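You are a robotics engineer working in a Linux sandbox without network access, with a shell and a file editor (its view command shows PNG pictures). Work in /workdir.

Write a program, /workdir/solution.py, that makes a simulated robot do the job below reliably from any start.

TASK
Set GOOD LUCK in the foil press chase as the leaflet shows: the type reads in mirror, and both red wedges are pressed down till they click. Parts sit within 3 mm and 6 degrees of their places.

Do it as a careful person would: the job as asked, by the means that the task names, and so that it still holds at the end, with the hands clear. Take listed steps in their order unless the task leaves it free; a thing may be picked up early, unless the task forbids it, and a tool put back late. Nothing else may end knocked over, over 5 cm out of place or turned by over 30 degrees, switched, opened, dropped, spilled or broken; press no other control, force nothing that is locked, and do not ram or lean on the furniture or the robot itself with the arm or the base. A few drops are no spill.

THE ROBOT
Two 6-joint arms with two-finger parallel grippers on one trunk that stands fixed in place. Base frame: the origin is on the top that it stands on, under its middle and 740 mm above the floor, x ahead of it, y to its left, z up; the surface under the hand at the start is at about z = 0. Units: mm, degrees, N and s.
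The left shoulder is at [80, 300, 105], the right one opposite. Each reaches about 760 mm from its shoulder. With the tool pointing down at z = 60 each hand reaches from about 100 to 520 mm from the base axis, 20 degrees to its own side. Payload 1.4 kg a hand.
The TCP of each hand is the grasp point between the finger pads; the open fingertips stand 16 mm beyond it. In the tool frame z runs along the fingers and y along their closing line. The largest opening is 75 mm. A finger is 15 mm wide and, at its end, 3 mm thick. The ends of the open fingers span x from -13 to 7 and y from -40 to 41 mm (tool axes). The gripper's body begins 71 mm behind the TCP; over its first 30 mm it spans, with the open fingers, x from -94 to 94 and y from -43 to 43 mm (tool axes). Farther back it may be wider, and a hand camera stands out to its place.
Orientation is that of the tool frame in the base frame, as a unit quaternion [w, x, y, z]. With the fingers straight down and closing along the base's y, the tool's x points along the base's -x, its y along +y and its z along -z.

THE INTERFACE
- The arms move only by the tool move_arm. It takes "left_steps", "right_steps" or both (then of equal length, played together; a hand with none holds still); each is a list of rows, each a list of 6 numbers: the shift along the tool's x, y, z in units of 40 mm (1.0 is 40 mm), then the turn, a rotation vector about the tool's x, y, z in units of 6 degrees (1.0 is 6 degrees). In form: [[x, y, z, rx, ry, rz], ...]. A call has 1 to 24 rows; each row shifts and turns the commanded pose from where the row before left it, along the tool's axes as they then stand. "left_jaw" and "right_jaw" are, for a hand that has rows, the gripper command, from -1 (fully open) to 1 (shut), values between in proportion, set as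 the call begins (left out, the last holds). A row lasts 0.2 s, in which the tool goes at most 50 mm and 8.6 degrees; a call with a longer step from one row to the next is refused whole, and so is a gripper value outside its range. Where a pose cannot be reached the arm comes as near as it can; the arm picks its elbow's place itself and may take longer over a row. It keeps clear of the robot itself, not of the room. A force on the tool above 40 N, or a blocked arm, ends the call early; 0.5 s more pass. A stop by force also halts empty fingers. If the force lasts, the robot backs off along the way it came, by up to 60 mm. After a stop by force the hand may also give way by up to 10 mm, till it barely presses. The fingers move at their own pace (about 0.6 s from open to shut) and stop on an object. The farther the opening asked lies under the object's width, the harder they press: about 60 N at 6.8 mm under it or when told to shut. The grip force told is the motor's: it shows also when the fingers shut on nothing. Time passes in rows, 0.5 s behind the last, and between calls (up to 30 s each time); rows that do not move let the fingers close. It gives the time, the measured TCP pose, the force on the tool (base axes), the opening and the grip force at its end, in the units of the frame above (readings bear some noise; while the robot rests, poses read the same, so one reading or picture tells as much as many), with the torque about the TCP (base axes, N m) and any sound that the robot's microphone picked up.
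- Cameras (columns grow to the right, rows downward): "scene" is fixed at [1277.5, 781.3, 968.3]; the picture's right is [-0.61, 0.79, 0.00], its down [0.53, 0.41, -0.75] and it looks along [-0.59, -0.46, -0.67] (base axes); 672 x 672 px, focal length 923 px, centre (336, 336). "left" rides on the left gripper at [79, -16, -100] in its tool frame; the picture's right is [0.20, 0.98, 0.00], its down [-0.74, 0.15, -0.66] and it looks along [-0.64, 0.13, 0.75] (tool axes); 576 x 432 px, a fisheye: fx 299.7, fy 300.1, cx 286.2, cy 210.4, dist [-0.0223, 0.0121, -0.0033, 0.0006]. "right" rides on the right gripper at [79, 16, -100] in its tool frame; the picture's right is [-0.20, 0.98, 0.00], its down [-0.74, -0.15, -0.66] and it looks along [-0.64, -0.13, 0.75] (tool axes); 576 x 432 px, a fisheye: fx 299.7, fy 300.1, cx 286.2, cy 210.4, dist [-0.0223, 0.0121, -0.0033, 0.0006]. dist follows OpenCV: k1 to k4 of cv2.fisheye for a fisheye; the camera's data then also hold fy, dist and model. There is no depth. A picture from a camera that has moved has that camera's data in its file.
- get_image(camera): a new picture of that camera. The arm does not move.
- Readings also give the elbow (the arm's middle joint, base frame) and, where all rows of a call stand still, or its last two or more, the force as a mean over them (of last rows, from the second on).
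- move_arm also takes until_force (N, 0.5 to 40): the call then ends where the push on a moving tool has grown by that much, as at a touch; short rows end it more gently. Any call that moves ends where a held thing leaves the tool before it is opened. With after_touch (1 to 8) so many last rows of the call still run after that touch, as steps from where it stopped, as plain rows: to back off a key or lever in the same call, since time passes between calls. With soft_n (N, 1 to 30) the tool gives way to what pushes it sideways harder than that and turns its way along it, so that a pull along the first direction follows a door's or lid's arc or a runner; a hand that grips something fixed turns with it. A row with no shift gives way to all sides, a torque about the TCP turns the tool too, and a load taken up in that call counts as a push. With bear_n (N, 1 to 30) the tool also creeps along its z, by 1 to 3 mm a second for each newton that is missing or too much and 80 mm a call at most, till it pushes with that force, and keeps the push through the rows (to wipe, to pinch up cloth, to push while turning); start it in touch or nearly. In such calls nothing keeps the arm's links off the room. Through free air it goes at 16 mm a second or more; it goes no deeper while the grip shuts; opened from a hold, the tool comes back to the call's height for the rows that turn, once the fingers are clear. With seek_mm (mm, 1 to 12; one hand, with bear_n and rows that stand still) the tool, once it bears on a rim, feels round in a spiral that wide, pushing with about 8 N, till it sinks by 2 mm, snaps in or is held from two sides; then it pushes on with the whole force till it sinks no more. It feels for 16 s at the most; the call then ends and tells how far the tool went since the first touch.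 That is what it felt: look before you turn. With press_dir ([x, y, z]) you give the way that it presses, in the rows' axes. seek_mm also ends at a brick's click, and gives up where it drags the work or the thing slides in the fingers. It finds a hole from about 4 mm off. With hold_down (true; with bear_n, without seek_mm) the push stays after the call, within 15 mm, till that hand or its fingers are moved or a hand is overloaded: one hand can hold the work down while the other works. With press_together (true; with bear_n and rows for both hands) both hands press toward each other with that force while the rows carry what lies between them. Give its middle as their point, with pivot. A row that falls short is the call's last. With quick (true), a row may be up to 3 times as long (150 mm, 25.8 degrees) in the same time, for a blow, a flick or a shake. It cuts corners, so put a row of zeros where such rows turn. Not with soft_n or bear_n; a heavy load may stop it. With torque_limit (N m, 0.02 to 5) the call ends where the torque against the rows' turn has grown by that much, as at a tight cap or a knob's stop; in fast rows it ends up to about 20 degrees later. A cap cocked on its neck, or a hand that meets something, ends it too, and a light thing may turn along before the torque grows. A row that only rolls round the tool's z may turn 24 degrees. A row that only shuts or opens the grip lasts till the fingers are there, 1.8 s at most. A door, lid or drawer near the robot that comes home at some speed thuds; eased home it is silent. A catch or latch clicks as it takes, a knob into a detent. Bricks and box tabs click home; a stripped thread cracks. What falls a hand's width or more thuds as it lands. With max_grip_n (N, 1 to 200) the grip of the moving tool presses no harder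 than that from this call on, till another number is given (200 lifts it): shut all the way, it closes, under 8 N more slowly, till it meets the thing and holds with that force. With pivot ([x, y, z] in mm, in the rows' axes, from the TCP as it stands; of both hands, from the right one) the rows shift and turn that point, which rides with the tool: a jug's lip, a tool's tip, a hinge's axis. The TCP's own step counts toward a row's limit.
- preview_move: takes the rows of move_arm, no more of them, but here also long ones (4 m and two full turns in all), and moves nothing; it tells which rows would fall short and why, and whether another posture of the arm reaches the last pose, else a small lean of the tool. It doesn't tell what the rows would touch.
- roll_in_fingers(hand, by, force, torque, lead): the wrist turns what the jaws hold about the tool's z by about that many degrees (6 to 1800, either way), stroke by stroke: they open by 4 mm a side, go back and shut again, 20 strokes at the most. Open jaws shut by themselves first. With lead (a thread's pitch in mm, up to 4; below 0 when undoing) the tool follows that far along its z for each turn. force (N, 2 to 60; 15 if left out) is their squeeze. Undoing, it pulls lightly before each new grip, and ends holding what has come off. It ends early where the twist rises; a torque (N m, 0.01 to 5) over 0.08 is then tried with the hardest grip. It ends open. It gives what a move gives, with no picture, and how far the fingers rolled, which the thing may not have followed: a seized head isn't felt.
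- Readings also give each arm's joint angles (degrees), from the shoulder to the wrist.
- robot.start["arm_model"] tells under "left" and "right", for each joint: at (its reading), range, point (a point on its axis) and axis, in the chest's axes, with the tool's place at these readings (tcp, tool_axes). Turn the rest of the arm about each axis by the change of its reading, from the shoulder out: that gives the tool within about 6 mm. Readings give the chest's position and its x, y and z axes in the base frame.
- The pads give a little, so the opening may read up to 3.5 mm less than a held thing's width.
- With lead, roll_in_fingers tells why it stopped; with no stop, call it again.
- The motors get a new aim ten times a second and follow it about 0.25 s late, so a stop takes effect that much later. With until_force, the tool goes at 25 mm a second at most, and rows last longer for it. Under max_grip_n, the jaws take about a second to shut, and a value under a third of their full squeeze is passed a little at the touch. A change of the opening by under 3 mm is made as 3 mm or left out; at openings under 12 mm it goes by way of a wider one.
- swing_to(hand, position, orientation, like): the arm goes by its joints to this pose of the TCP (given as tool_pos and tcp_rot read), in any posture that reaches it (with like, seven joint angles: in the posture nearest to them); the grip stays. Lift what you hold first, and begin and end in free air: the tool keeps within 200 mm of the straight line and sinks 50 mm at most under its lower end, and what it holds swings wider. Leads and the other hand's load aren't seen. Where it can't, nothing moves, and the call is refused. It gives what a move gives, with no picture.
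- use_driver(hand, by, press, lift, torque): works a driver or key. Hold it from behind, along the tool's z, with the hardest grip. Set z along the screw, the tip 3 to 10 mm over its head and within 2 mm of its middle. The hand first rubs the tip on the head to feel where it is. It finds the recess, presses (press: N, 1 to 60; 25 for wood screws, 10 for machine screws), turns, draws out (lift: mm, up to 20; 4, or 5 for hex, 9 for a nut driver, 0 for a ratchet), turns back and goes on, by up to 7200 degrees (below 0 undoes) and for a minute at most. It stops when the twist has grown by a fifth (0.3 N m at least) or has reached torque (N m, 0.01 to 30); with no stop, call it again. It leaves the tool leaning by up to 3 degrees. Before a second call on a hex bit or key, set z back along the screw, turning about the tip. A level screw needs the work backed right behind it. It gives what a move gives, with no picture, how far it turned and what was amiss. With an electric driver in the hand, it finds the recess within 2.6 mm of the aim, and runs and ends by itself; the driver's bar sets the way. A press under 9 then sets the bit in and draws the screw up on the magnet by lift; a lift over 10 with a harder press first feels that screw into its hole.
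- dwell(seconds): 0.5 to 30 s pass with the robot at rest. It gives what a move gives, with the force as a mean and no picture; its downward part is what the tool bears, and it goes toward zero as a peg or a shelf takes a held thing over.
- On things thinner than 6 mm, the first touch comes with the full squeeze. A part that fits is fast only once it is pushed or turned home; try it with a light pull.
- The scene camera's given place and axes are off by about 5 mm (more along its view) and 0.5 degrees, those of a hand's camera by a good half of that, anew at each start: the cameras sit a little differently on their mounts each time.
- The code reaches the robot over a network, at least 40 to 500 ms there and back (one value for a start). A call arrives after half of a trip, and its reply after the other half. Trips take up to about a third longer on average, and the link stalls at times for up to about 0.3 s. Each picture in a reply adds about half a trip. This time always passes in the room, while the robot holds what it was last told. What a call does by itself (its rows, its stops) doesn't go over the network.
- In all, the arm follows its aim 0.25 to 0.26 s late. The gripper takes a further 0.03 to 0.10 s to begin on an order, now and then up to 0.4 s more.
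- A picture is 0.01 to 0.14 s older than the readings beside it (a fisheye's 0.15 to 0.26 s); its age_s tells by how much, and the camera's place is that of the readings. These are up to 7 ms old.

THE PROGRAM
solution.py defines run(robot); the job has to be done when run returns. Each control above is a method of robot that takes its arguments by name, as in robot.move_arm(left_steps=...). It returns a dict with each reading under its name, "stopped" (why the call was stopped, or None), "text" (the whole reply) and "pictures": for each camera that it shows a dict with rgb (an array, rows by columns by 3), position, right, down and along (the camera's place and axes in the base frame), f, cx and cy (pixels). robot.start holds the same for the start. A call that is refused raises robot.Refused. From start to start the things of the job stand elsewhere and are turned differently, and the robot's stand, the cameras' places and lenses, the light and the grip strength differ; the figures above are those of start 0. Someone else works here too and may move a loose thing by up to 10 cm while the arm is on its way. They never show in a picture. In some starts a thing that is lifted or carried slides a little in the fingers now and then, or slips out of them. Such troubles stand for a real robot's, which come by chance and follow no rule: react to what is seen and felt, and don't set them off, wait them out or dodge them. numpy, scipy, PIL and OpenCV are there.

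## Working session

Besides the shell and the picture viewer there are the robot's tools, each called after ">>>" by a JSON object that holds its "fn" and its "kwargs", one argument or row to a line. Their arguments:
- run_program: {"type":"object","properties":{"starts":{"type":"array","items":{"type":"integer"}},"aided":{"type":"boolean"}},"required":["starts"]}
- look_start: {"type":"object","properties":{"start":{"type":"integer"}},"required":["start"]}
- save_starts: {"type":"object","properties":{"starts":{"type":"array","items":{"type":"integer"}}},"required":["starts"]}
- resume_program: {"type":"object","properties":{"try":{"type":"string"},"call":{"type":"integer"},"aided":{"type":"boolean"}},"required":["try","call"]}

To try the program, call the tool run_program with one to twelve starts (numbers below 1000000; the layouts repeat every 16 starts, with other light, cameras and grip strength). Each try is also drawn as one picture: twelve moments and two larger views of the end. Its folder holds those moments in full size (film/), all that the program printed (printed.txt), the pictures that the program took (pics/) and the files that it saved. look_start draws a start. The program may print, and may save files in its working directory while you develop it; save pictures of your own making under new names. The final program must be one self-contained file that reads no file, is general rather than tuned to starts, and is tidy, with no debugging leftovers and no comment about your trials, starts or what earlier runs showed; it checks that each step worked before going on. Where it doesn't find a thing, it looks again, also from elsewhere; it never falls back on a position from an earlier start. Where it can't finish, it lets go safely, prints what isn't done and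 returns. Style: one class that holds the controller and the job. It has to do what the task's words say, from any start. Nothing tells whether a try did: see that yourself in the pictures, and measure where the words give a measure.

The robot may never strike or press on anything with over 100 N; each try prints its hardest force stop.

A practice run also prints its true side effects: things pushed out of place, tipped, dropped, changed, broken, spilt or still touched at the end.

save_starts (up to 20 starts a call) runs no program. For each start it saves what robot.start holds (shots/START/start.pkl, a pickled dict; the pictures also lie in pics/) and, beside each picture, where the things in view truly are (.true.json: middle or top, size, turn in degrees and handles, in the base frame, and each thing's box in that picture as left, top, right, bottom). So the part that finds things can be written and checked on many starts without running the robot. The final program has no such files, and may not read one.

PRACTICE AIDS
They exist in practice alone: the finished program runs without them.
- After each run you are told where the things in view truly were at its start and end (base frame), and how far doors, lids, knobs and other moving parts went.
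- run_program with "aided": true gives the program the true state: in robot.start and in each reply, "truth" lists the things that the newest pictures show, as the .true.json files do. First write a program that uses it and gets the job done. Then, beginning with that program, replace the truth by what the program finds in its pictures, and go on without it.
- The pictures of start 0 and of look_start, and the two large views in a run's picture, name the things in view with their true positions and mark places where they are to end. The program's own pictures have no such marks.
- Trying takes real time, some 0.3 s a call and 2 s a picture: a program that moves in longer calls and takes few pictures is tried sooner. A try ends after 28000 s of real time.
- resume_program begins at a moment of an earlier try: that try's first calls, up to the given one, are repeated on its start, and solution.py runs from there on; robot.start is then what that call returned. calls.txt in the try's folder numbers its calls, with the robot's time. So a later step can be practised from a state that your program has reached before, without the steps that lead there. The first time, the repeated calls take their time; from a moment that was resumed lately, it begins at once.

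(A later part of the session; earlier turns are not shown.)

```bash
cd /workdir && cat src/a_geom.py src/b_arm.py src/c_shapes.py
```

```text
"""Sets GOOD LUCK in the foil press chase.

Lengths are in mm and angles in degrees; a pose is a 4 x 4 matrix. The chase's frame lies on the
table under its middle, x towards the spacers' end and y away from the label. A part's frame lies
in the middle of its foot, with the axes that it has when it sits in the chase.
"""
import re
from functools import cache
from itertools import product
from types import SimpleNamespace as Record

import cv2
import numpy as np
from scipy.sparse import csr_matrix
from scipy.sparse.csgraph import dijkstra
from scipy.spatial import ConvexHull
from scipy.spatial.transform import Rotation

# ---------------------------------------------------------------- poses

X, Y, Z = np.eye(3)


def shift(x=0.0, y=0.0, z=0.0):
    pose = np.eye(4)
    pose[:3, 3] = x, y, z
    return pose


def twist(vector):
    """The pose of a shift (first three numbers) and a rotation vector (last three)."""
    pose = shift(*vector[:3])
    pose[:3, :3] = cv2.Rodrigues(np.radians(np.asarray(vector[3:], float)))[0]
    return pose


def untwist(pose):
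    return np.r_[pose[:3, 3], Rotation.from_matrix(pose[:3, :3]).as_rotvec(degrees=True)]


def turn(axis, angle):
    return twist(np.r_[0, 0, 0, axis * angle])


def invert(pose):
    back = np.eye(4)
    back[:3, :3] = pose[:3, :3].T
    back[:3, 3] = -pose[:3, :3].T @ pose[:3, 3]
    return back


def carry(pose, points):
    return np.asarray(points, float) @ pose[:3, :3].T + pose[:3, 3]


def about(point, pose):
    """The motion `pose`, made about `point` instead of the origin."""
    return shift(*point) @ pose @ shift(*-np.asarray(point, float))


def unit(vectors):
    return vectors / (np.linalg.norm(vectors, axis=-1, keepdims=True) + 1e-12)


def heading(vector):
    return np.degrees(np.arctan2(vector[1], vector[0]))


def gap(first, second):
    """Distance and angle between two poses."""
    step = untwist(invert(first) @ second)
    return np.linalg.norm(step[:3]), np.linalg.norm(step[3:])


def slopes(function, at, step=1e-3):
    """Value and Jacobian of a function."""
    value = function(at)
    return value, np.stack([(function(at + step * way) - value) / step for way in np.eye(len(at))], -1)

# ---------------------------------------------------------------- arms

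SIDE = {"left": 1, "right": -1}
OTHER = {"left": "right", "right": "left"}
ROOT = {hand: np.array([60.0, 300 * side, 0]) for hand, side in SIDE.items()}
LOWEST = np.array([-148, -88, 2, -88, 2, -118])
HIGHEST = np.array([173, 118, 175, 88, 178, 118])
UPPER_ARM, FOREARM, WRIST, HAND = 264.0, (245.0, 0, 60.0), 74.0, (44.0, 0, 166.25)
DOWN = np.diag([-1.0, 1, -1, 1])
TIP = 15.3                               # the fingertips' distance beyond the TCP
WIDEST = 75.0
MOUNT = {"left": twist([78.8, -16.45, -99.95, -34.3, -27.97, 74.73]),
         "right": twist([78.8, 16.45, -99.95, -29.5, -36.3, 96.82])}


def arm_frames(hand, joints):
    """The frames of the upper arm, the forearm, the wrist and the tool."""
    side = SIDE[hand]
    upper = shift(*ROOT[hand]) @ turn(Z, -side * joints[0]) @ shift(20, 0, 105) @ turn(Y, joints[1])
    fore = upper @ shift(z=UPPER_ARM) @ turn(Y, joints[2] - 90)
    wrist = fore @ shift(*FOREARM) @ turn(Y, joints[3] - 90)
    tool = wrist @ shift(z=-WRIST) @ turn(X, side * (joints[4] - 90)) @ turn(Z, side * joints[5]) @ DOWN
    return upper, fore, wrist, tool @ shift(*HAND)


def solve(hand, poses):
    """The joint angles for one pose or many, whatever their limits; NaN where the arm is too short."""
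    side, axes = SIDE[hand], poses[..., :3, :3] * [-1, 1, -1]
    x, y, z = np.moveaxis(poses[..., :3, 3] - poses[..., :3, :3] @ HAND - ROOT[hand] - 105 * Z, -1, 0)
    swing = np.arctan2(y, x)
    cos, sin = np.cos(swing)[..., None], np.sin(swing)[..., None]
    outward, sideways = cos * axes[..., 0, :] + sin * axes[..., 1, :], cos * axes[..., 1, :] - sin * axes[..., 0, :]
    pitch = np.arctan2(outward[..., 2], axes[..., 2, 2])
    out, up = np.hypot(x, y) - 20 + WRIST * np.sin(pitch), z + WRIST * np.cos(pitch)
    fore = np.linalg.norm(FOREARM)
    with np.errstate(invalid="ignore"):
        bend = np.arccos((out ** 2 + up ** 2 - UPPER_ARM ** 2 - fore ** 2) / (2 * UPPER_ARM * fore))
    shoulder = np.arctan2(out, up) - np.arctan2(fore * np.sin(bend), UPPER_ARM + fore * np.cos(bend))
    elbow = bend + np.arctan2(FOREARM[2], FOREARM[0])
    return np.degrees(np.stack([-side * swing, shoulder, elbow, pitch - shoulder - elbow + np.pi,
                                np.pi / 2 - side * np.arcsin(sideways[..., 2].clip(-1, 1)),
                                side * np.arctan2(sideways[..., 0], sideways[..., 1])], -1))


def leeway(joints):
    """How far the joints are from their limits, the stretched elbow among them."""
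    room = np.minimum(joints - LOWEST, HIGHEST - joints).min(-1)
    return np.nan_to_num(np.minimum(room, (joints[..., 2] - 14) / 2), nan=-99)


def is_cramped(hand, joints):
    """Whether the hand is near its own shoulder, the trunk or the other arm."""
    x, y, _ = arm_frames(hand, joints)[3][:3, 3]
    return joints[2] > 120 or np.hypot(x, y) < 240 or SIDE[hand] * y < -130


def rows_between(poses):
    """The robot's rows that lead from each pose to the next."""
    return [(untwist(invert(a) @ b) / [40, 40, 40, 6, 6, 6]).tolist() for a, b in zip(poses, poses[1:])]


# What the readings leave out, and its likely size: the joints' offsets, their play, the base's
# shift and tilt, and the give of four joints under the arm's weight.
ERROR_MEANS = np.r_[[0] * 18, 0.2, 0.1, 1.6, -0.7]
ERROR_SIZES = np.r_[1, 1, 1, 2.5, 2.5, 3, [0.12] * 6, 20, 20, 20, 0.8, 0.8, 0.3, 0.4, 0.4, 0.7, 0.5]
PLAY, BASE, GIVE = slice(6, 12), slice(12, 18), slice(18, 22)


def joint_errors(joints, errors):
    slants = np.stack([joints[..., 1], joints[..., 1:3].sum(-1), joints[..., 1:4].sum(-1), joints[..., 4] - 90], -1)
    give = np.zeros(joints.shape)
    give[..., 1:5] = errors[GIVE] * np.sin(np.radians(slants))
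    return errors[:6] + errors[PLAY] + give


def base_error(hand, errors):
    return about(ROOT[hand], twist(errors[BASE]))


def true_frames(hand, joints, errors):
    return base_error(hand, errors) @ np.array(arm_frames(hand, joints + joint_errors(joints, errors)))


def joints_to_read(hand, poses, errors):
    """What the joints have to read for the tool to be truly at the poses."""
    joints = solve(hand, invert(base_error(hand, errors)) @ poses)
    return joints - joint_errors(joints - errors[:6], errors)


# Balls (x, y, z, radius) that cover the upper arm, the forearm, the wrist and the gripper's body.
LINK_BALLS = ([(0, 0, z, 44) for z in (80, 160, 220)],
              [(0, 0, 0, 50), (20, 0, 45, 50)] + [(x, 0, 60, 42) for x in (75, 120, 165, 205)],
              [(0, 0, 0, 48), (40, 0, -35, 42), (0, 0, -74, 46), (55, 0, -74, 45)],
              [(x, y, -71, 16) for x in (-90, -68, -46, -24, -3) for y in (-32, 0, 32)]
              + [(-44, 0, -100, 38), (-44, 0, -130, 38)])
# A finger's rim: tool x and z, and how far its inner and outer faces lie behind the pad.
FINGER_RIM = np.array([(6, -45, 2, 22), (6, -26, 1.5, 14), (6, -11.6, 1.1, 7.6), (6, -3, 0.7, 6.2), (6, 6, 0.4, 4.6),
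                       (6, TIP, 0, 2.9), (-0.8, TIP, 0, 2.9), (-7.5, TIP, 0, 2.9), (-12, 9.5, 0.2, 3.9),
                       (-16.5, 3.5, 0.5, 5), (-22, -3, 0.7, 6.2), (-31, -11.6, 1.1, 7.6), (-41, -21, 1.5, 12),
                       (-51, -28, 1.7, 15), (-62, -35, 2, 18), (-81, -44, 2, 22), (-95, -50, 2, 22)])


def hand_balls(hand, opening):
    """Balls that cover the gripper with its fingers and its camera, in the tool's frame."""
    side = SIDE[hand]
    camera = [(30, -6 * side, -88, 14), (58, -11 * side, -98, 14), (88, -28 * side, -108, 15), (88, -8 * side, -108, 15)]
    fingers = [(x, way * (opening / 2 + y), z, 0) for x, z, *faces in FINGER_RIM for y in faces for way in (1, -1)]
    return np.array(LINK_BALLS[3] + camera + fingers, float)


def carry_balls(pose, balls):
    balls = np.asarray(balls, float)
    return np.c_[carry(pose, balls[:, :3]), balls[:, 3]]


def arm_balls(frames, tool_balls):
    return np.concatenate([carry_balls(*link) for link in zip(frames, LINK_BALLS[:3] + (tool_balls,))])


def aimed(hand, swing, reach, height, roll=0, lean=0, outward=0):
    """A tool pose by its bearing and distance from the arm's foot; the bearing counts towards the middle."""
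    return (shift(*ROOT[hand]) @ turn(Z, -SIDE[hand] * swing) @ shift(reach, 0, height) @ turn(Y, -outward)
            @ turn(Z, roll) @ turn(Y, lean) @ DOWN)


def above(poses, height):
    """The poses lifted; a tool that leans far also draws back a little."""
    lifted, back = poses.copy(), -poses[..., :3, 2] * [1, 1, 0]
    lifted[..., :3, 3] += height * (Z + back * (np.linalg.norm(back, axis=-1, keepdims=True) - 0.5).clip(0) * 2)
    return lifted


def clearance(balls, room):
    """How far balls stay outside the margins of the solids and the other arm in a room."""
    depths = (room.planes[..., :3] @ balls[:, :3].T + room.planes[..., 3:]).max(1) - balls[:, 3]
    apart = np.linalg.norm(balls[:, None, :3] - room.balls[:, :3], axis=-1) - balls[:, 3:] - room.balls[:, 3]
    return min(depths.min(), apart.min())



# ---------------------------------------------------------------- shapes

# Colour channels; an edge is brighter in its channel on its left.
LIGHT = np.array([1, 1, 1]) / 3
WARM = np.array([0.7, 0, -0.7])
RED = np.array([0.7, -0.7, 0])
NONE = np.zeros(3)

RIM, FLOOR = 16.0, 6.0                   # heights of the chase's top and of its pocket's floor
OUTER, POCKET, NOTCH = (82.5, 54.0), (58.3, 35.0), (64.7, 9.2)       # half sizes
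ROW = 22.0                               # a row's distance from the chase's middle
DEPTH = 25.0                             # of every part, across its row
BODY, FACE = 21.8, 23.0                  # heights of a type block's shoulder and of its letter
STROKE = 3.6


def arc(x, y, half_width, half_height, start, end):
    angles = np.radians(np.linspace(start, end, int(abs(end - start) / 15) + 1))
    return list(np.c_[x + half_width * np.cos(angles), y + half_height * np.sin(angles)])


# Each type block's width, and the middle lines of its mirrored letter.
TYPE = {
    "G": (21.7, [arc(0, 0, 7.35, 6.95, 132, -180), [(-9, -0.6), (-0.7, -0.6)]]),
    "O": (22.6, [arc(0, 0, 7.55, 7, 0, 360)]),
    "D": (20.6, [[(8.8, 7)] + arc(0.4, 0, 7, 7, 90, 270) + [(8.8, -7)], [(7, 8.8), (7, -8.8)]]),
    "L": (19.5, [[(6.1, 8.8), (6.1, -8.8)], [(7.9, -7), (-7.7, -7)]]),
    "U": (22.6, [[(-7.8, 8.8)] + arc(0, -0.85, 7.8, 6.15, 180, 360) + [(7.8, 8.8)]]),
    "C": (21.4, [arc(-0.9, 0, 7.25, 6.95, 136, -136)]),
    "K": (23.8, [[(8.5, 8.8), (8.5, -8.8)], [(8.5, -3), (-7.3, 8.7)], [(2.1, 0.9), (-7.3, -8.7)]]),
    "E": (19.7, [[(6.5, 8.8), (6.5, -8.8)], [(8.3, 7), (-8.1, 7)], [(8.3, 0), (-6.5, 0)], [(8.3, -7), (-8.1, -7)]]),
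    "T": (21.7, [[(-8.75, 7), (8.75, 7)], [(0, 8.8), (0, -8.8)]]),
}


def edge(start, end, left, right, outline=NONE, crease=NONE, spacing=2.5, margin=1.2):
    """Samples of an edge. Each row: point, direction, the normals of the faces to its left and
    right, and the channel in which it shows with one of them in sight and with both."""
    start, end = np.array(start, float), np.array(end, float)
    length = np.linalg.norm(end - start)
    count = max(1, round((length - 2 * margin) / spacing))
    way = (end - start) / length
    spots = margin + (np.arange(count) + 0.5) / count * (length - 2 * margin)
    return [(start + spot * way, way, left, right, outline, crease) for spot in spots]


def ring(corners):
    return zip(corners, list(corners[1:]) + [corners[0]])


def rectangle(left, right, near, far, z):
    return [(left, near, z), (right, near, z), (right, far, z), (left, far, z)]


def decal(corners, channel):
    return [row for start, end in ring(corners) for row in edge(start, end, Z, Z, crease=channel)]


def solid(corners):
    """A convex body: its corners, and the planes that bound it."""
    corners = np.array(corners, float)
    return Record(corners=corners, planes=np.unique(ConvexHull(corners).equations.round(6), axis=0))


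def box(left, right, near, far, bottom, top):
    return solid(rectangle(left, right, near, far, bottom) + rectangle(left, right, near, far, top))


def part_shape(profile, depth, outline, crease=NONE, extra=(), **traits):
    """A prism along y, from its anticlockwise profile in x and z."""
    near = np.array([(x, -depth / 2, z) for x, z in profile], float)
    far = near + depth * Y
    sides = [np.cross(Y, unit(end - start)) for start, end in ring(near)]
    rows = list(extra)
    for i, side in enumerate(sides):
        j = (i + 1) % len(sides)
        rows += edge(near[i], near[j], -Y, side, outline, crease)
        rows += edge(far[j], far[i], Y, side, outline, crease)
        rows += edge(near[i], far[i], side, sides[i - 1], outline, crease)
    size = np.ptp(np.r_[near, far], axis=0)
    return Record(edges=np.array(rows, float), solids=[solid(np.r_[near, far])], size=size,
                  middle=size[2] / 2 * Z, **traits)


def upright(width, height):
    return [(-width / 2, 0), (width / 2, 0), (width / 2, height), (-width / 2, height)]


def stroke_distance(points, strokes):
    """How far points lie from the middle lines of a letter; the lines end square."""
    nearest = np.full(len(points), np.inf)
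    for stroke in strokes:
        for start, end in zip(np.array(stroke[:-1]), np.array(stroke[1:])):
            way, length = unit(end - start), np.linalg.norm(end - start)
            along = (points - start) @ way
            across = np.abs((points - start) @ [-way[1], way[0]])
            nearest = np.minimum(nearest, np.where(np.abs(along - length / 2) < length / 2 + 0.3, across, np.inf))
    return nearest


def letter_edges(strokes):
    rows = []
    for stroke in strokes:
        line = [np.r_[point, FACE] for point in stroke]
        for run in (line, line[::-1]):
            for start, end in zip(run, run[1:]):
                out = np.cross(unit(end - start), Z) * STROKE / 2
                rows += edge(start + out, end + out, Z, Z, crease=LIGHT, spacing=2, margin=0)
            rows += edge(end + out, end - out, Z, Z, crease=LIGHT)
    rows = np.array(rows, float)
    beside = rows[:, 0] + 0.8 * np.cross(rows[:, 1], Z)
    return rows[stroke_distance(beside[:, :2], strokes) > STROKE / 2 + 0.4]


def chase_shape():
    (ox, oy), (px, py), (nx, ny) = OUTER, POCKET, NOTCH
    half = [(px, -py), (px, -ny), (nx, -ny), (nx, ny), (px, ny), (px, py)]
    pocket = [(x, y, RIM) for x, y in half + [(-x, -y) for x, y in half]][::-1]
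    rows = decal(rectangle(-35, 35, -50, -38.8, RIM + 0.2), LIGHT)
    for y in (ROW, -ROW):
        rows += decal([(-73.9, y - 6.1, RIM + 0.2), (-62.8, y, RIM + 0.2), (-73.9, y + 6.1, RIM + 0.2)], RED)
    for corners, outline in ((rectangle(-ox, ox, -oy, oy, RIM), RED), (pocket, LIGHT)):
        for start, end in ring(np.array(corners)):
            rows += edge(start, end, Z, np.cross(unit(end - start), Z), outline, LIGHT, spacing=3)
    solids = [box(-ox, ox, -oy, oy, 0, FLOOR)]
    for side in (1, -1):
        solids += [box(-ox, ox, side * py, side * oy, 0, RIM), box(side * nx, side * ox, -oy, oy, 0, RIM),
                   box(side * px, side * ox, ny, oy, 0, RIM), box(side * px, side * ox, -ny, -oy, 0, RIM),
                   box(side * ox, side * 106, -12, 12, 0, 7)]
    pairs = [((x, y * (oy - 9), RIM), (x, y * (oy + 16), 8), 8 * RED) for x in range(-72, 73, 24) for y in (1, -1)]
    pairs += [((x * (ox - 10), y, RIM), (x * (ox + 16), y, 8), 8 * RED) for y in (-44, -26, 26, 44) for x in (1, -1)]
    pairs += [((x, -44.5, RIM), (x, 44.5, RIM), 2.5 * LIGHT) for x in range(-27, 28, 9)]
    return Record(edges=np.array(rows, float), solids=solids, middle=RIM * Z, kind="chase", pairs=np.array(pairs),
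                  grain=(9, 10))


def leaflet_shape():
    """The stand with the leaflet; its frame lies in the middle of the front edge, y to the back."""
    face = turn(X, 60)
    sheet = carry(face, rectangle(-210, 210, 0, 301.5, 0))
    panels = [carry(face, np.c_[corners, np.zeros(4)]) for corners in (
        [(72, 29), (180, 29), (180, 100), (72, 100)], [(-85.5, 48), (20.5, 28.5), (35, 93.5), (-71, 112)],
        [(-191, 187), (-121, 175), (-111.5, 218), (-181, 230)])]
    rows = [row for corners, channel in [(sheet, LIGHT)] + [(panel, -LIGHT) for panel in panels]
            for start, end in ring(corners)
            for row in edge(start, end, face[:3, 2], face[:3, 2], crease=channel, spacing=12, margin=6)]
    pairs = [(carry(face, (x, 18, 0)), (x, -22, 0), 8 * RED) for x in range(-190, 191, 38)]
    for panel in panels:
        middle = panel.mean(0)
        for out in [(start + end) / 2 - middle for start, end in ring(panel)]:
            pairs += [(middle + out + 14 * unit(out), middle + out - 12 * unit(out), 2.5 * LIGHT)]
    return Record(edges=np.array(rows, float), solids=[solid(np.r_[sheet, rectangle(-210, 210, 0, 195, 0)[2:]])],
                  middle=sheet.mean(0) / 2, kind="leaflet", pairs=np.array(pairs), grain=(12, 5))


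# A finger's outline in its own camera: tool x, distance from the pad, tool z.
FINGER = np.array([(6.1, 21.46, -45), (6.07, 7.54, -11.62), (6.02, 2.81, 15.26), (6.02, -0.1, 15.26),
                   (-7.55, -0.1, 15.26), (-49.9, 2.02, -35)])


def fingers_shape(opening):
    rows, solids = [], []
    for side in (1, -1):
        place = lambda points: (np.array(points, float) + [0, opening / 2, 0]) * [1, side, 1]
        line = place(FINGER)[::side]
        for start, end in zip(line, line[1:]):
            rows += edge(start, end, X, X, crease=-LIGHT, margin=min(3, np.linalg.norm(end - start) / 8))
        solids.append(solid(place(list(FINGER[1:5]) + [(6, 1.2, -11.6), (-31, 1.2, -11.6), (-31, 7.5, -11.6),
                                                       (-7.5, 2.8, TIP)])))
        solids.append(solid(place([FINGER[1], (6, 1.2, -11.6), (-31, 1.2, -11.6), (-31, 7.5, -11.6)]
                                  + [(x, y, z) for x, z in ((7, -46), (7, -60), (-70, -46), (-70, -60))
                                     for y in (2, 23)])))
    solids.append(box(-105, 9, -48, 48, -110, -54))
    return Record(edges=np.array(rows, float), solids=solids, middle=TIP * Z, kind="fingers")


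CHASE, LEAFLET = chase_shape(), leaflet_shape()
POLE = [box(-46, 46, -46, 46, 0, 95), box(-160, 28, -28, 28, 0, 600)]
PLATES = [box(24, 96, 199 * side, 401 * side, 0, 4) for side in SIDE.values()]
TURRETS = [box(18, 110, 256 * side, 344 * side, 0, 140) for side in SIDE.values()]
SHAPES = {name: part_shape(upright(width, BODY), DEPTH + 0.3, WARM, extra=letter_edges(strokes), kind="type")
          for name, (width, strokes) in TYPE.items()}
SHAPES["block"] = part_shape(upright(22, BODY), DEPTH, WARM, kind="type")
SHAPES["spacer"] = part_shape(upright(12, 19), DEPTH, LIGHT, kind="spacer")
SHAPES["bar"] = part_shape(upright(129, 10), 18, RED - LIGHT, kind="bar")
SHAPES["wedge"] = part_shape([(-4.4, 0), (4.4, 0), (7, 7), (7, 21), (-7, 21), (-7, 7)], DEPTH, RED, X, kind="wedge")


def letter_pattern(strokes):
    across, down = np.meshgrid(np.arange(-13, 14) * GRAIN, np.arange(-14, 15) * GRAIN)
    ink = (STROKE / 2 - stroke_distance(np.c_[across.ravel(), down.ravel()], strokes)) / GRAIN + 0.5
    return cv2.GaussianBlur(np.float32(ink.clip(0, 1).reshape(across.shape)), (0, 0), 0.7)


GRAIN = 0.8                              # mm to a pixel of the letters' patterns
PATTERNS = {name: letter_pattern(strokes) for name, (_, strokes) in TYPE.items()}
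# The ways in which a part can lie; the first is upright.
FACES = [np.eye(4), turn(Y, 90), turn(Y, -90), turn(X, 90), turn(X, -90), turn(X, 180)]


def lying(shape, face, place):
    """The pose of a thing that lies on the bench on this face, at this x, y and heading."""
    if shape.kind in ("chase", "leaflet"):
        return shift(*place[:2]) @ turn(Z, place[2])
    height = np.abs(FACES[face][2, :3]) @ shape.size / 2
    return shift(*place[:2], height) @ turn(Z, place[2]) @ FACES[face] @ shift(*-shape.middle)


def place_of(shape, pose):
    """The face, and the x, y and heading, that come nearest to a pose."""
    face = int(np.argmax([pose[2, :3] @ turned[2, :3] for turned in FACES]))
    spot = pose[:3, 3] if shape.kind in ("chase", "leaflet") else carry(pose, shape.middle)
    return face, np.r_[spot[:2], heading((pose @ FACES[face].T)[:, 0])]


PAD = TIP - 4                            # where the pads bear, along the tool's z


LIFT = 38.0                              # the height from which the hand comes down on a part
GAPE, RELEASE = 14.0, 7.0                # how much wider than a part the fingers open, on the bench and in the chase
DRAG = 70.0                              # how far a part is drawn over the bench in one stroke
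PRESS = 110                              # how far below a wedge the soft arm may be aimed to press it
TWO_WAY = ("O", "bar", "spacer", "wedge")        # parts that may sit either way round


@cache
def list_grasps(name):
    """The ways to hold a part, the best first: the tool's poses in its frame, its width between the
    pads, a cost, and whether the hold serves on each of its faces and for seating it."""
    shape = SHAPES[name]
    pad = np.array([(x, 0, z) for x in np.linspace(-7, 5.5, 6) for z in TIP - np.linspace(0.5, 9.5, 6)])
    holds = []
    for across, axes in enumerate([np.eye(4), turn(Z, 90), turn(X, 90)][:1 if name == "bar" else 3]):
        length, width, height = np.abs(shape.size @ axes[:3, :3])
        alongs = (0, 20, 40, 58) if name == "bar" else (0, 5) if across else (0, 2.5, 5, 7.5)
        ups = (1.3, 3) if name == "bar" else (0, height / 2 - 6, 6 - height / 2 if across else height / 2 - 3.5)
        for along, up, flip, lean in product({way * a for a in alongs for way in (1, -1)}, ups, (0, 180),
                                             range(-180, 180, 5)):
            pose = shift(along, 0, up) @ turn(Z, flip) @ turn(Y, lean) @ DOWN @ shift(z=-PAD)
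            x, _, z = carry(pose, pad).T
            bite = np.mean((np.abs(x) < length / 2) & (np.abs(z) < height / 2))
            if bite > 0.45:
                holds.append((3 * (1 - bite) + 5 * abs(along) / length + across, shift(*shape.middle) @ axes @ pose,
                              width, not across and abs(lean) <= 25 and abs(along) < 30))
    costs, poses, widths, seating = map(np.array, zip(*sorted(holds, key=lambda hold: hold[0])))
    balls, on_face = hand_balls("left", 40), []
    for face in range(len(FACES)):
        tools = lying(shape, face, (0, 0, 0)) @ poses
        lowest = (tools[:, 2, :3] @ balls[:, :3].T + tools[:, 2, 3:] - balls[:, 3]).min(1)
        on_face.append((lowest > 1.5) & (np.abs(tools[:, 2, 1]) < 0.1))
    # In the row, the fingers must not stand out over the neighbour.
    rim = np.array([(x, 0, TIP - back) for back in np.arange(0, 25, 0.5) for x in (7, -9 - 0.8 * back)])
    x, _, z = np.moveaxis(rim @ poses[:, :3, :3].transpose(0, 2, 1) + poses[:, None, :3, 3], -1, 0)
    allowed = shape.size[0] / 2 + {"type": 0, "wedge": 4}.get(shape.kind, np.inf)
    seating = [seating & (np.where(z < FACE + 0.5, way * x, 0).max(1) < allowed) for way in (1, -1)]
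    return Record(poses=poses, widths=widths, costs=costs, on_face=np.array(on_face), seating=seating)


def skewed(tools, angle):
    """Tool poses turned about the upright through their pads."""
    turned = turn(Z, angle) @ tools
    turned[..., :3, 3] = (tools @ [0, 0, PAD, 1])[..., :3] - PAD * turned[..., :3, 2]
    return turned


def cheapest_chain(costs, goals):
    """The cheapest way from row 0 to a goal row, by turns along a row and a column: (row, column) pairs."""
    rows, columns = np.nonzero(np.isfinite(costs))
    graph = csr_matrix((costs[rows, columns], (rows, len(costs) + columns)), (sum(costs.shape),) * 2)
    before = dijkstra(graph, False, list(goals), True, min_only=True)[1]
    chain = [0]
    while before[chain[-1]] >= 0:
        chain.append(before[chain[-1]])
    return [(min(pair), max(pair) - len(costs)) for pair in zip(chain, chain[1:])]


PARKED = (-12, 225, 150)
BENCH = np.array([(x, y, 12) for x in range(30, 860, 25) for y in range(-575, 576, 25)
                  if np.hypot(x - 60, abs(y) - 300) < 780], float)
ROLLS = (-90, -45, 0, 45, 90)
STANDS = [*product(range(-30, 91, 15), (220, 300, 380, 460), (90, 130), ROLLS, (-20, 0, 25)),
          *product(range(-30, 61, 15), (540, 610), (140,), ROLLS, (0,), (30, 45))]


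def seats():
    """The parts in the leaflet's order, each with its place in the chase."""
    places = [("bar", shift(z=FLOOR))] + [("spacer", shift(POCKET[0] - 6, y, FLOOR)) for y in (ROW, -ROW)]
    for word, y in (("GOOD", ROW), ("LUCK", -ROW)):
        end = POCKET[0] - 12
        for name in word:
            places.append((name, shift(end - TYPE[name][0] / 2, y, FLOOR)))
            end -= TYPE[name][0]
    return places + [("wedge", shift(7.3 - POCKET[0], y, FLOOR)) for y in (ROW, -ROW)]
```

```bash
cd /workdir && cat src/d_vision.py src/d_vision2.py
```

```text
# ---------------------------------------------------------------- pictures


def make_view(picture):
    """A picture with its lens, and the camera's pose as it was read."""
    pose = shift(*picture["position"])
    pose[:3, :3] = Rotation.from_matrix(np.c_[picture["right"], picture["down"], picture["along"]]).as_matrix()
    view = Record(image=picture["rgb"].astype(np.float32), pose=pose, bend=picture.get("dist"), blockers=[],
                  focal=np.array([picture["f"], picture.get("fy", picture["f"])]),
                  centre=np.array([picture["cx"], picture["cy"]]) - 0.5)
    view.clear = np.zeros(view.image.shape[:2], np.uint8)
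    view.clear[2:-2, 2:-2] = 1
    if view.bend is not None:
        rows, columns = np.indices(view.clear.shape)
        view.clear[np.hypot(columns - view.centre[0], rows - view.centre[1]) > 1.02 * view.focal[0]] = 0
    return view


def project(view, points):
    """The pixels of points that are given in the camera's frame."""
    if view.bend is None:
        return points[..., :2] / np.maximum(points[..., 2:], 1) * view.focal + view.centre
    radius = np.hypot(points[..., 0], points[..., 1]) + 1e-9
    angle = np.arctan2(radius, points[..., 2])
    bent = angle * np.polyval(np.r_[view.bend[::-1], 1], np.minimum(angle, 1.5) ** 2)
    return points[..., :2] * (bent / radius)[..., None] * view.focal + view.centre


def sight_lines(view, pixels):
    """The directions, in the camera's frame, in which pixels look."""
    flat = (np.asarray(pixels, float) - view.centre) / view.focal
    if view.bend is None:
        return unit(np.concatenate([flat, np.ones_like(flat[..., :1])], -1))
    bent = angle = np.linalg.norm(flat, axis=-1, keepdims=True)
    for _ in range(4):
        angle = bent / np.polyval(np.r_[view.bend[::-1], 1], angle ** 2)
    return np.concatenate([unit(flat) * np.sin(angle), np.cos(angle)], -1)


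def pixels_of(view, pose, points):
    return project(view, carry(invert(view.pose) @ pose, points))


def ground_point(view, pixel, height):
    way = view.pose[:3, :3] @ sight_lines(view, pixel)
    return view.pose[:3, 3] + way * (height - view.pose[2, 3]) / min(way[2], -1e-3)


def sample(image, pixels, mode=cv2.INTER_CUBIC):
    grid = pixels.reshape(len(pixels), -1, 2).astype(np.float32)
    return cv2.remap(image, grid, None, mode).reshape(pixels.shape[:-1] + image.shape[2:])


def silhouette(view, pose, solids, grow=0):
    """The mask of the pixels that solids cover."""
    mask = np.zeros(view.clear.shape, np.uint8)
    shares = np.linspace(0, 1, 7)[:, None, None, None]
    for body in solids:
        points = (shares * body.corners[:, None] + (1 - shares) * body.corners).reshape(-1, 3)
        points = carry(invert(view.pose) @ pose, points)
        pixels = project(view, points[points[:, 2] > 1]).clip(-3000, 3000)
        if len(pixels) > 2:
            cv2.fillConvexPoly(mask, cv2.convexHull(pixels.round().astype(np.int32)), 1)
    return cv2.dilate(mask, np.ones((2 * grow + 1,) * 2, np.uint8))


def is_hidden(eye, points, solids, margin):
    """Whether the lines from the eye to the points pass through solids grown by the margin."""
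    hidden = np.zeros(len(points), bool)
    for body in solids:
        room = margin - body.planes[:, 3] - body.planes[:, :3] @ eye
        rate = (points - eye) @ body.planes[:, :3].T + 1e-9
        enter = np.where(rate < 0, room / rate, 0).max(1)
        hidden |= np.maximum(enter, 0) < np.minimum(np.where(rate > 0, room / rate, 1).min(1), 1)
    return hidden


def visible_edges(view, shape, pose, others=()):
    """The edge samples that the view shows: points, pixels, normals in the picture, channels."""
    points, ways, left, right, outline, crease = shape.edges.transpose(1, 0, 2)
    eye = carry(invert(pose), view.pose[:3, 3])
    sight = unit(eye - points)
    on_left, on_right = (left * sight).sum(1), (right * sight).sum(1)
    both = np.minimum(on_left, on_right) > 0.1
    single = on_left * on_right < 0
    channels = crease * both[:, None] + outline * (single * np.sign(on_left))[:, None]
    if shape.kind == "spacer":           # its sides mirror the table: only the upper face stands out
        channels = outline * (1.0 * (left @ pose[2, :3] > 0.7) - (right @ pose[2, :3] > 0.7))[:, None]
    shown = channels.any(1)
    if shape.kind == "chase":
        shown &= ~is_hidden(eye, points, shape.solids, -0.05)
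    for other_pose, solids in list(others) + ([] if shape.kind == "fingers" else view.blockers):
        back = invert(other_pose)
        shown &= ~is_hidden(carry(back, view.pose[:3, 3]), carry(back @ pose, points), solids, 0.7)
    pixels = pixels_of(view, pose, points)
    shown &= sample(view.clear, pixels[None], cv2.INTER_NEAREST)[0] > 0
    along = unit(pixels_of(view, pose, points + 0.3 * ways) - pixels)[shown]
    return Record(points=points[shown], pixels=pixels[shown], normals=along[:, ::-1] * [1, -1],
                  channels=channels[shown], either=(both & (shape.kind == "wedge"))[shown],
                  share=shown.sum() / max(1, channels.any(1).sum()))


def contrast(edges, across):
    """How well colour steps (edge, ..., colour) across the edges agree with their channels."""
    step = np.einsum("e...c,ec->e...", across, edges.channels.astype(np.float32))
    step[edges.either] = np.abs(step[edges.either])
    return step


def search(view, shape, poses, radius, others=(), stride=1):
    """Slides each pose's edges over the picture. Returns (score, pose) pairs, the best first."""
    if not hasattr(view, "slope"):
        smooth = cv2.GaussianBlur(view.image, (0, 0), 1.0)
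        view.slope = [cv2.Sobel(smooth, -1, *order) / 4 * view.clear[..., None] for order in ((1, 0), (0, 1))]
    steps = np.arange(-(radius // stride), radius // stride + 1) * stride
    offsets = np.stack(np.meshgrid(steps, steps), -1).reshape(-1, 2)
    found = []
    for pose in poses:
        edges = visible_edges(view, shape, pose, others)
        if len(edges.points) < 8:
            continue
        spots = edges.pixels[:, None] + offsets
        by_x, by_y = (contrast(edges, sample(slope, spots, cv2.INTER_LINEAR)) for slope in view.slope)
        step = by_x * edges.normals[:, :1] + by_y * edges.normals[:, 1:]
        step[edges.either] = np.abs(step[edges.either])
        scores = (step * np.abs(step) / (by_x ** 2 + by_y ** 2 + 25)).sum(0) / (len(step) + 10)
        middle = carry(pose, shape.middle)
        pixel = pixels_of(view, pose, shape.middle) + offsets[scores.argmax()]
        if shape.kind == "fingers" or middle[2] > 14 and shape.kind != "chase" or view.pose[2, 3] < 80:
            eye = view.pose[:3, 3]
            moved = eye + view.pose[:3, :3] @ sight_lines(view, pixel) * np.linalg.norm(middle - eye)
        else:
            moved = ground_point(view, pixel, middle[2])
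        found.append((scores.max(), shift(*moved - middle) @ pose))
    return sorted(found, key=lambda hit: -hit[0])


def find_edges(view, edges, reach):
    """Looks across each edge sample for its step. Returns the offsets and whether there is one."""
    steps = np.arange(-reach - 1, reach + 1.01, 0.5)
    along = edges.normals[:, ::-1] * [-1, 1]
    spots = (edges.pixels[:, None, None] + edges.normals[:, None, None] * steps[:, None, None]
             + along[:, None, None] * np.array([-1.5, -0.5, 0.5, 1.5])[:, None])
    profile = sample(view.image, spots).mean(2)
    rise = contrast(edges, profile[:, 2:] - profile[:, :-2])
    before, here, after = rise[:, :-2], rise[:, 1:-1], rise[:, 2:]
    worth = here * np.exp(-(steps[2:-2] / reach) ** 2) * (here >= np.maximum(before, after))
    best = np.arange(len(rise)), worth.argmax(1)
    fine = (before - after)[best] / (2 * (before - 2 * here + after)[best] - 1e-9)
    offsets = steps[2:-2][best[1]] + 0.5 * fine.clip(-1, 1)
    inside = sample(view.clear, (edges.pixels + edges.normals * offsets[:, None])[None], cv2.INTER_NEAREST)[0] > 0
    return offsets, (worth.max(1) > 3) & inside


def refine(view, shape, pose, spread, prior=None, axes=np.eye(4), others=(), reaches=(4, 3, 2, 2)):
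    """Fits a pose to the picture's edges. It may leave the prior by about `spread`: three shifts
    along the given axes and three turns round them, through the shape's middle."""
    prior = pose if prior is None else prior
    pivot = shift(*carry(prior, shape.middle) - axes[:3, 3]) @ axes
    back = invert(pivot) @ prior
    state = untwist(invert(pivot) @ pose @ invert(back))
    firmness = np.diag(1 / np.square(spread))
    for reach in reaches:
        edges = visible_edges(view, shape, pose, others)
        if len(edges.points) < 8:
            return None
        offsets, seen = find_edges(view, edges, reach)

        def misses(at):
            return ((pixels_of(view, pivot @ twist(at) @ back, edges.points) - edges.pixels)
                    * edges.normals).sum(1) - offsets

        for _ in range(3):
            miss, jacobian = slopes(misses, state)
            weights = seen / (1 + (miss / (reach / 5)) ** 2) / 0.7 ** 2
            normal = jacobian.T @ (jacobian * weights[:, None]) + firmness
            state = state - np.linalg.solve(normal, jacobian.T @ (weights * miss) + firmness @ state)
        pose = pivot @ twist(state) @ back
    agree = seen & (np.abs(misses(state)) < 0.7)
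    return Record(pose=pose, change=state, covariance=np.linalg.inv(normal), quality=agree.mean(),
                  count=agree.sum(), share=edges.share)

def cover_balls(view, balls):
    """Takes what the balls hide out of the view."""
    points = carry(invert(view.pose), balls[:, :3])
    for point, radius in zip(points, balls[:, 3]):
        if point[2] > 0 and np.linalg.norm(point) > radius:
            size = np.linalg.norm(project(view, point + radius * unit(np.cross(point, X))) - project(view, point))
            cv2.circle(view.clear, project(view, point).clip(-3000, 3000).astype(int), int(1.1 * size) + 2, 0, -1)


def tints(view):
    return np.log(cv2.GaussianBlur(view.image, (0, 0), 0.8) + 12)


def find_fixture(view, shape):
    """Looks all over the bench for the chase or the leaflet. Returns the best fit, if it is good."""
    step, yaw_step = shape.grain
    places = np.stack(np.meshgrid(np.arange(120, 760, step), np.arange(-480, 480, step), 0), -1).reshape(-1, 3)
    image, guesses = np.dstack([tints(view), view.clear]).astype(np.float32), []
    for yaw in range(0, 360, yaw_step):
        points = places[:, None] + carry(turn(Z, yaw), shape.pairs[:, :2].reshape(-1, 3))
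        colours = sample(image, pixels_of(view, np.eye(4), points), cv2.INTER_NEAREST)
        first, second = colours[:, ::2], colours[:, 1::2]
        agree = ((first - second)[..., :3] * shape.pairs[:, 2]).sum(-1).clip(-1, 1)
        shown = first[..., 3] * second[..., 3]
        scores = (agree * shown).mean(1) / np.sqrt(shown.mean(1) + 0.05)
        guesses.append((scores.max(), shift(*places[scores.argmax()]) @ turn(Z, yaw)))
    poses = [pose @ turn(Z, share * yaw_step) for _, pose in sorted(guesses, key=lambda guess: -guess[0])[:8]
             for share in (-0.6, -0.4, -0.2, 0, 0.2, 0.4, 0.6)]
    fits = [refine(view, shape, pose, (20, 20, 12, 1, 1, 5), reaches=(6, 4, 3, 2))
            for _, pose in search(view, shape, poses, 20, stride=2)[:4]]
    best = max(filter(None, fits), key=lambda fit: fit.count, default=None)
    return best if best and best.quality > 0.62 and best.count > 45 else None


def in_range(view, points):
    """Whether parts at these points would be near enough, and seen steeply enough, to be told."""
    return np.linalg.norm(points - view.pose[:3, 3], axis=-1) < min(380, 2.3 * (view.pose[2, 3] - 12))


def find_spots(view, covers):
    """Patches on the bench with the colour of a part, as (kind, point) pairs."""
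    step = 2.5
    ground = np.stack(np.meshgrid(*(view.pose[:2, 3:] + np.arange(-380, 380, step)), 12), -1)[:, :, 0]
    pixels = pixels_of(view, np.eye(4), ground)
    clear = view.clear.copy()
    for pose, solids in view.blockers + covers:
        clear &= 1 - silhouette(view, pose, solids, 3)
    shown = (sample(clear, pixels, cv2.INTER_NEAREST) > 0) & (np.linalg.norm(ground - view.pose[:3, 3], axis=-1) < 460)
    if shown.sum() < 500:
        return []
    tint = sample(tints(view), pixels, cv2.INTER_LINEAR) @ np.c_[RED / 0.7, WARM / 0.7, LIGHT]
    bench = np.median(tint[shown & (tint[..., 0] <= np.percentile(tint[shown, 0], 60))], axis=0)
    tint = np.where(shown[..., None], tint - bench, 0)
    around = (cv2.medianBlur((128 + 100 * tint).clip(0, 255).astype(np.uint8), 35) - 128.0) / 100
    red, warm, light = np.moveaxis(tint - around, -1, 0)
    wedge = red > 0.65
    brass = (warm > 0.5) & (cv2.dilate(wedge.astype(np.uint8), np.ones((5, 5))) == 0)
    grey = (red > 0.06) & (cv2.dilate((wedge | brass).astype(np.uint8), np.ones((7, 7))) == 0)
    spots = []
    for kind, mask, size, fill in (("wedge", wedge, 9, 0.3), ("type", brass, 11, 0.4),
                                   ("spacer", grey & (light > 0.2), 9, 0.2), ("bar", grey & (light < -0.3), 41, 0.09)):
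        share = cv2.GaussianBlur(cv2.blur(np.float32(mask & shown), (size, size)), (0, 0), size / 6)
        peaks = (share == cv2.dilate(share, np.ones((size + 2, size + 2)))) & (share > fill)
        for point in ground[peaks & (around[..., 0] < 0.12) & in_range(view, ground)]:
            if all(np.linalg.norm(point - other) > step * size for name, other in spots if name == kind):
                spots.append((kind, point))
    return spots


def match_letters(view, pose, slack):
    """Compares the face of a block at about this pose with every letter: (score, name, pose), the best first."""
    half = np.array(PATTERNS["O"].shape[::-1]) // 2 + round(slack / GRAIN)
    points = np.stack(np.meshgrid(*[np.arange(-n, n + 1) * GRAIN for n in half], FACE), -1)[:, :, 0]
    patch = sample(view.image, pixels_of(view, pose, points), cv2.INTER_LINEAR)[..., :2].mean(-1)
    found = []
    for name, pattern in PATTERNS.items():
        _, score, _, spot = cv2.minMaxLoc(cv2.matchTemplate(patch, pattern, cv2.TM_CCOEFF_NORMED))
        found.append((score, name, pose @ shift(*(np.array(spot) - round(slack / GRAIN)) * GRAIN)))
    return sorted(found, key=lambda hit: -hit[0])


def pixel_size(view, point):
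    return np.linalg.norm(point - view.pose[:3, 3]) / view.focal[0]


def best_fit(view, shape, poses, slack, spread, others, prior=None, tries=3, axes=np.eye(4)):
    """Searches within `slack` mm of the poses, and fits the most promising ones. None if none fits."""
    radius = int(np.clip(slack / pixel_size(view, carry(poses[0], shape.middle)), 2, 70))
    fits = []
    for _, pose in search(view, shape, poses, radius, others, stride=1 + (radius > 14))[:tries]:
        fit = refine(view, shape, pose, spread, prior, axes, others,
                     reaches=(7, 5, 3, 2, 2) if radius > 30 else (3, 2, 2))
        if fit:
            fit.score = max([score for score, _ in search(view, shape, [fit.pose], 0, others)], default=0)
            fits.append(fit)
    fit = max(fits, key=lambda fit: fit.score + fit.quality, default=None)
    return fit if fit and fit.quality > 0.5 and fit.score > 0.45 else None


def reads_as(view, name, pose):
    """Whether the block at this pose bears this letter, this way up."""
    turned = [match_letters(view, pose @ turn(Z, angle), 1.6) for angle in ((0,) if name == "O" else (0, 90, 180, 270))]
    score, best, _ = turned[0][0]
    return best == name and score > 0.6 and score >= max(hits[0][0] for hits in turned)


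def recognise(view, kind, point, spread, others):
    """Finds out what lies at a spot. Returns its name and its fit, or None."""
    if kind != "type":
        shape = SHAPES[kind]
        ways = {"bar": [(0, 180, 3)], "spacer": [(0, 180, 12), (1, 180, 12), (3, 180, 12)],
                "wedge": [(0, 180, 12), (1, 360, 12), (3, 360, 12), (5, 180, 12)]}[kind]
        poses = [lying(shape, face, np.r_[point[:2], yaw]) for face, span, step in ways for yaw in range(0, span, step)]
        fit = best_fit(view, shape, poses, 28 if kind == "bar" else 12, spread, others, tries=6)
        return fit and (kind, fit)
    hits = sorted((match_letters(view, shift(*point[:2]) @ turn(Z, yaw), 9)[0] for yaw in range(0, 360, 10)),
                  key=lambda hit: -hit[0])
    for name in dict.fromkeys(name for score, name, _ in hits[:6] if score > 0.5):
        pose = next(pose for _, other, pose in hits if other == name)
        poses = [pose @ turn(Z, yaw) for yaw in (range(0, 180, 6) if name == "O" else range(-12, 13, 6))]
        fit = best_fit(view, SHAPES[name], poses, 2.5, spread, others, tries=6 if name == "O" else 2)
        if fit and reads_as(view, name, fit.pose):
            return name, fit
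    return None
```

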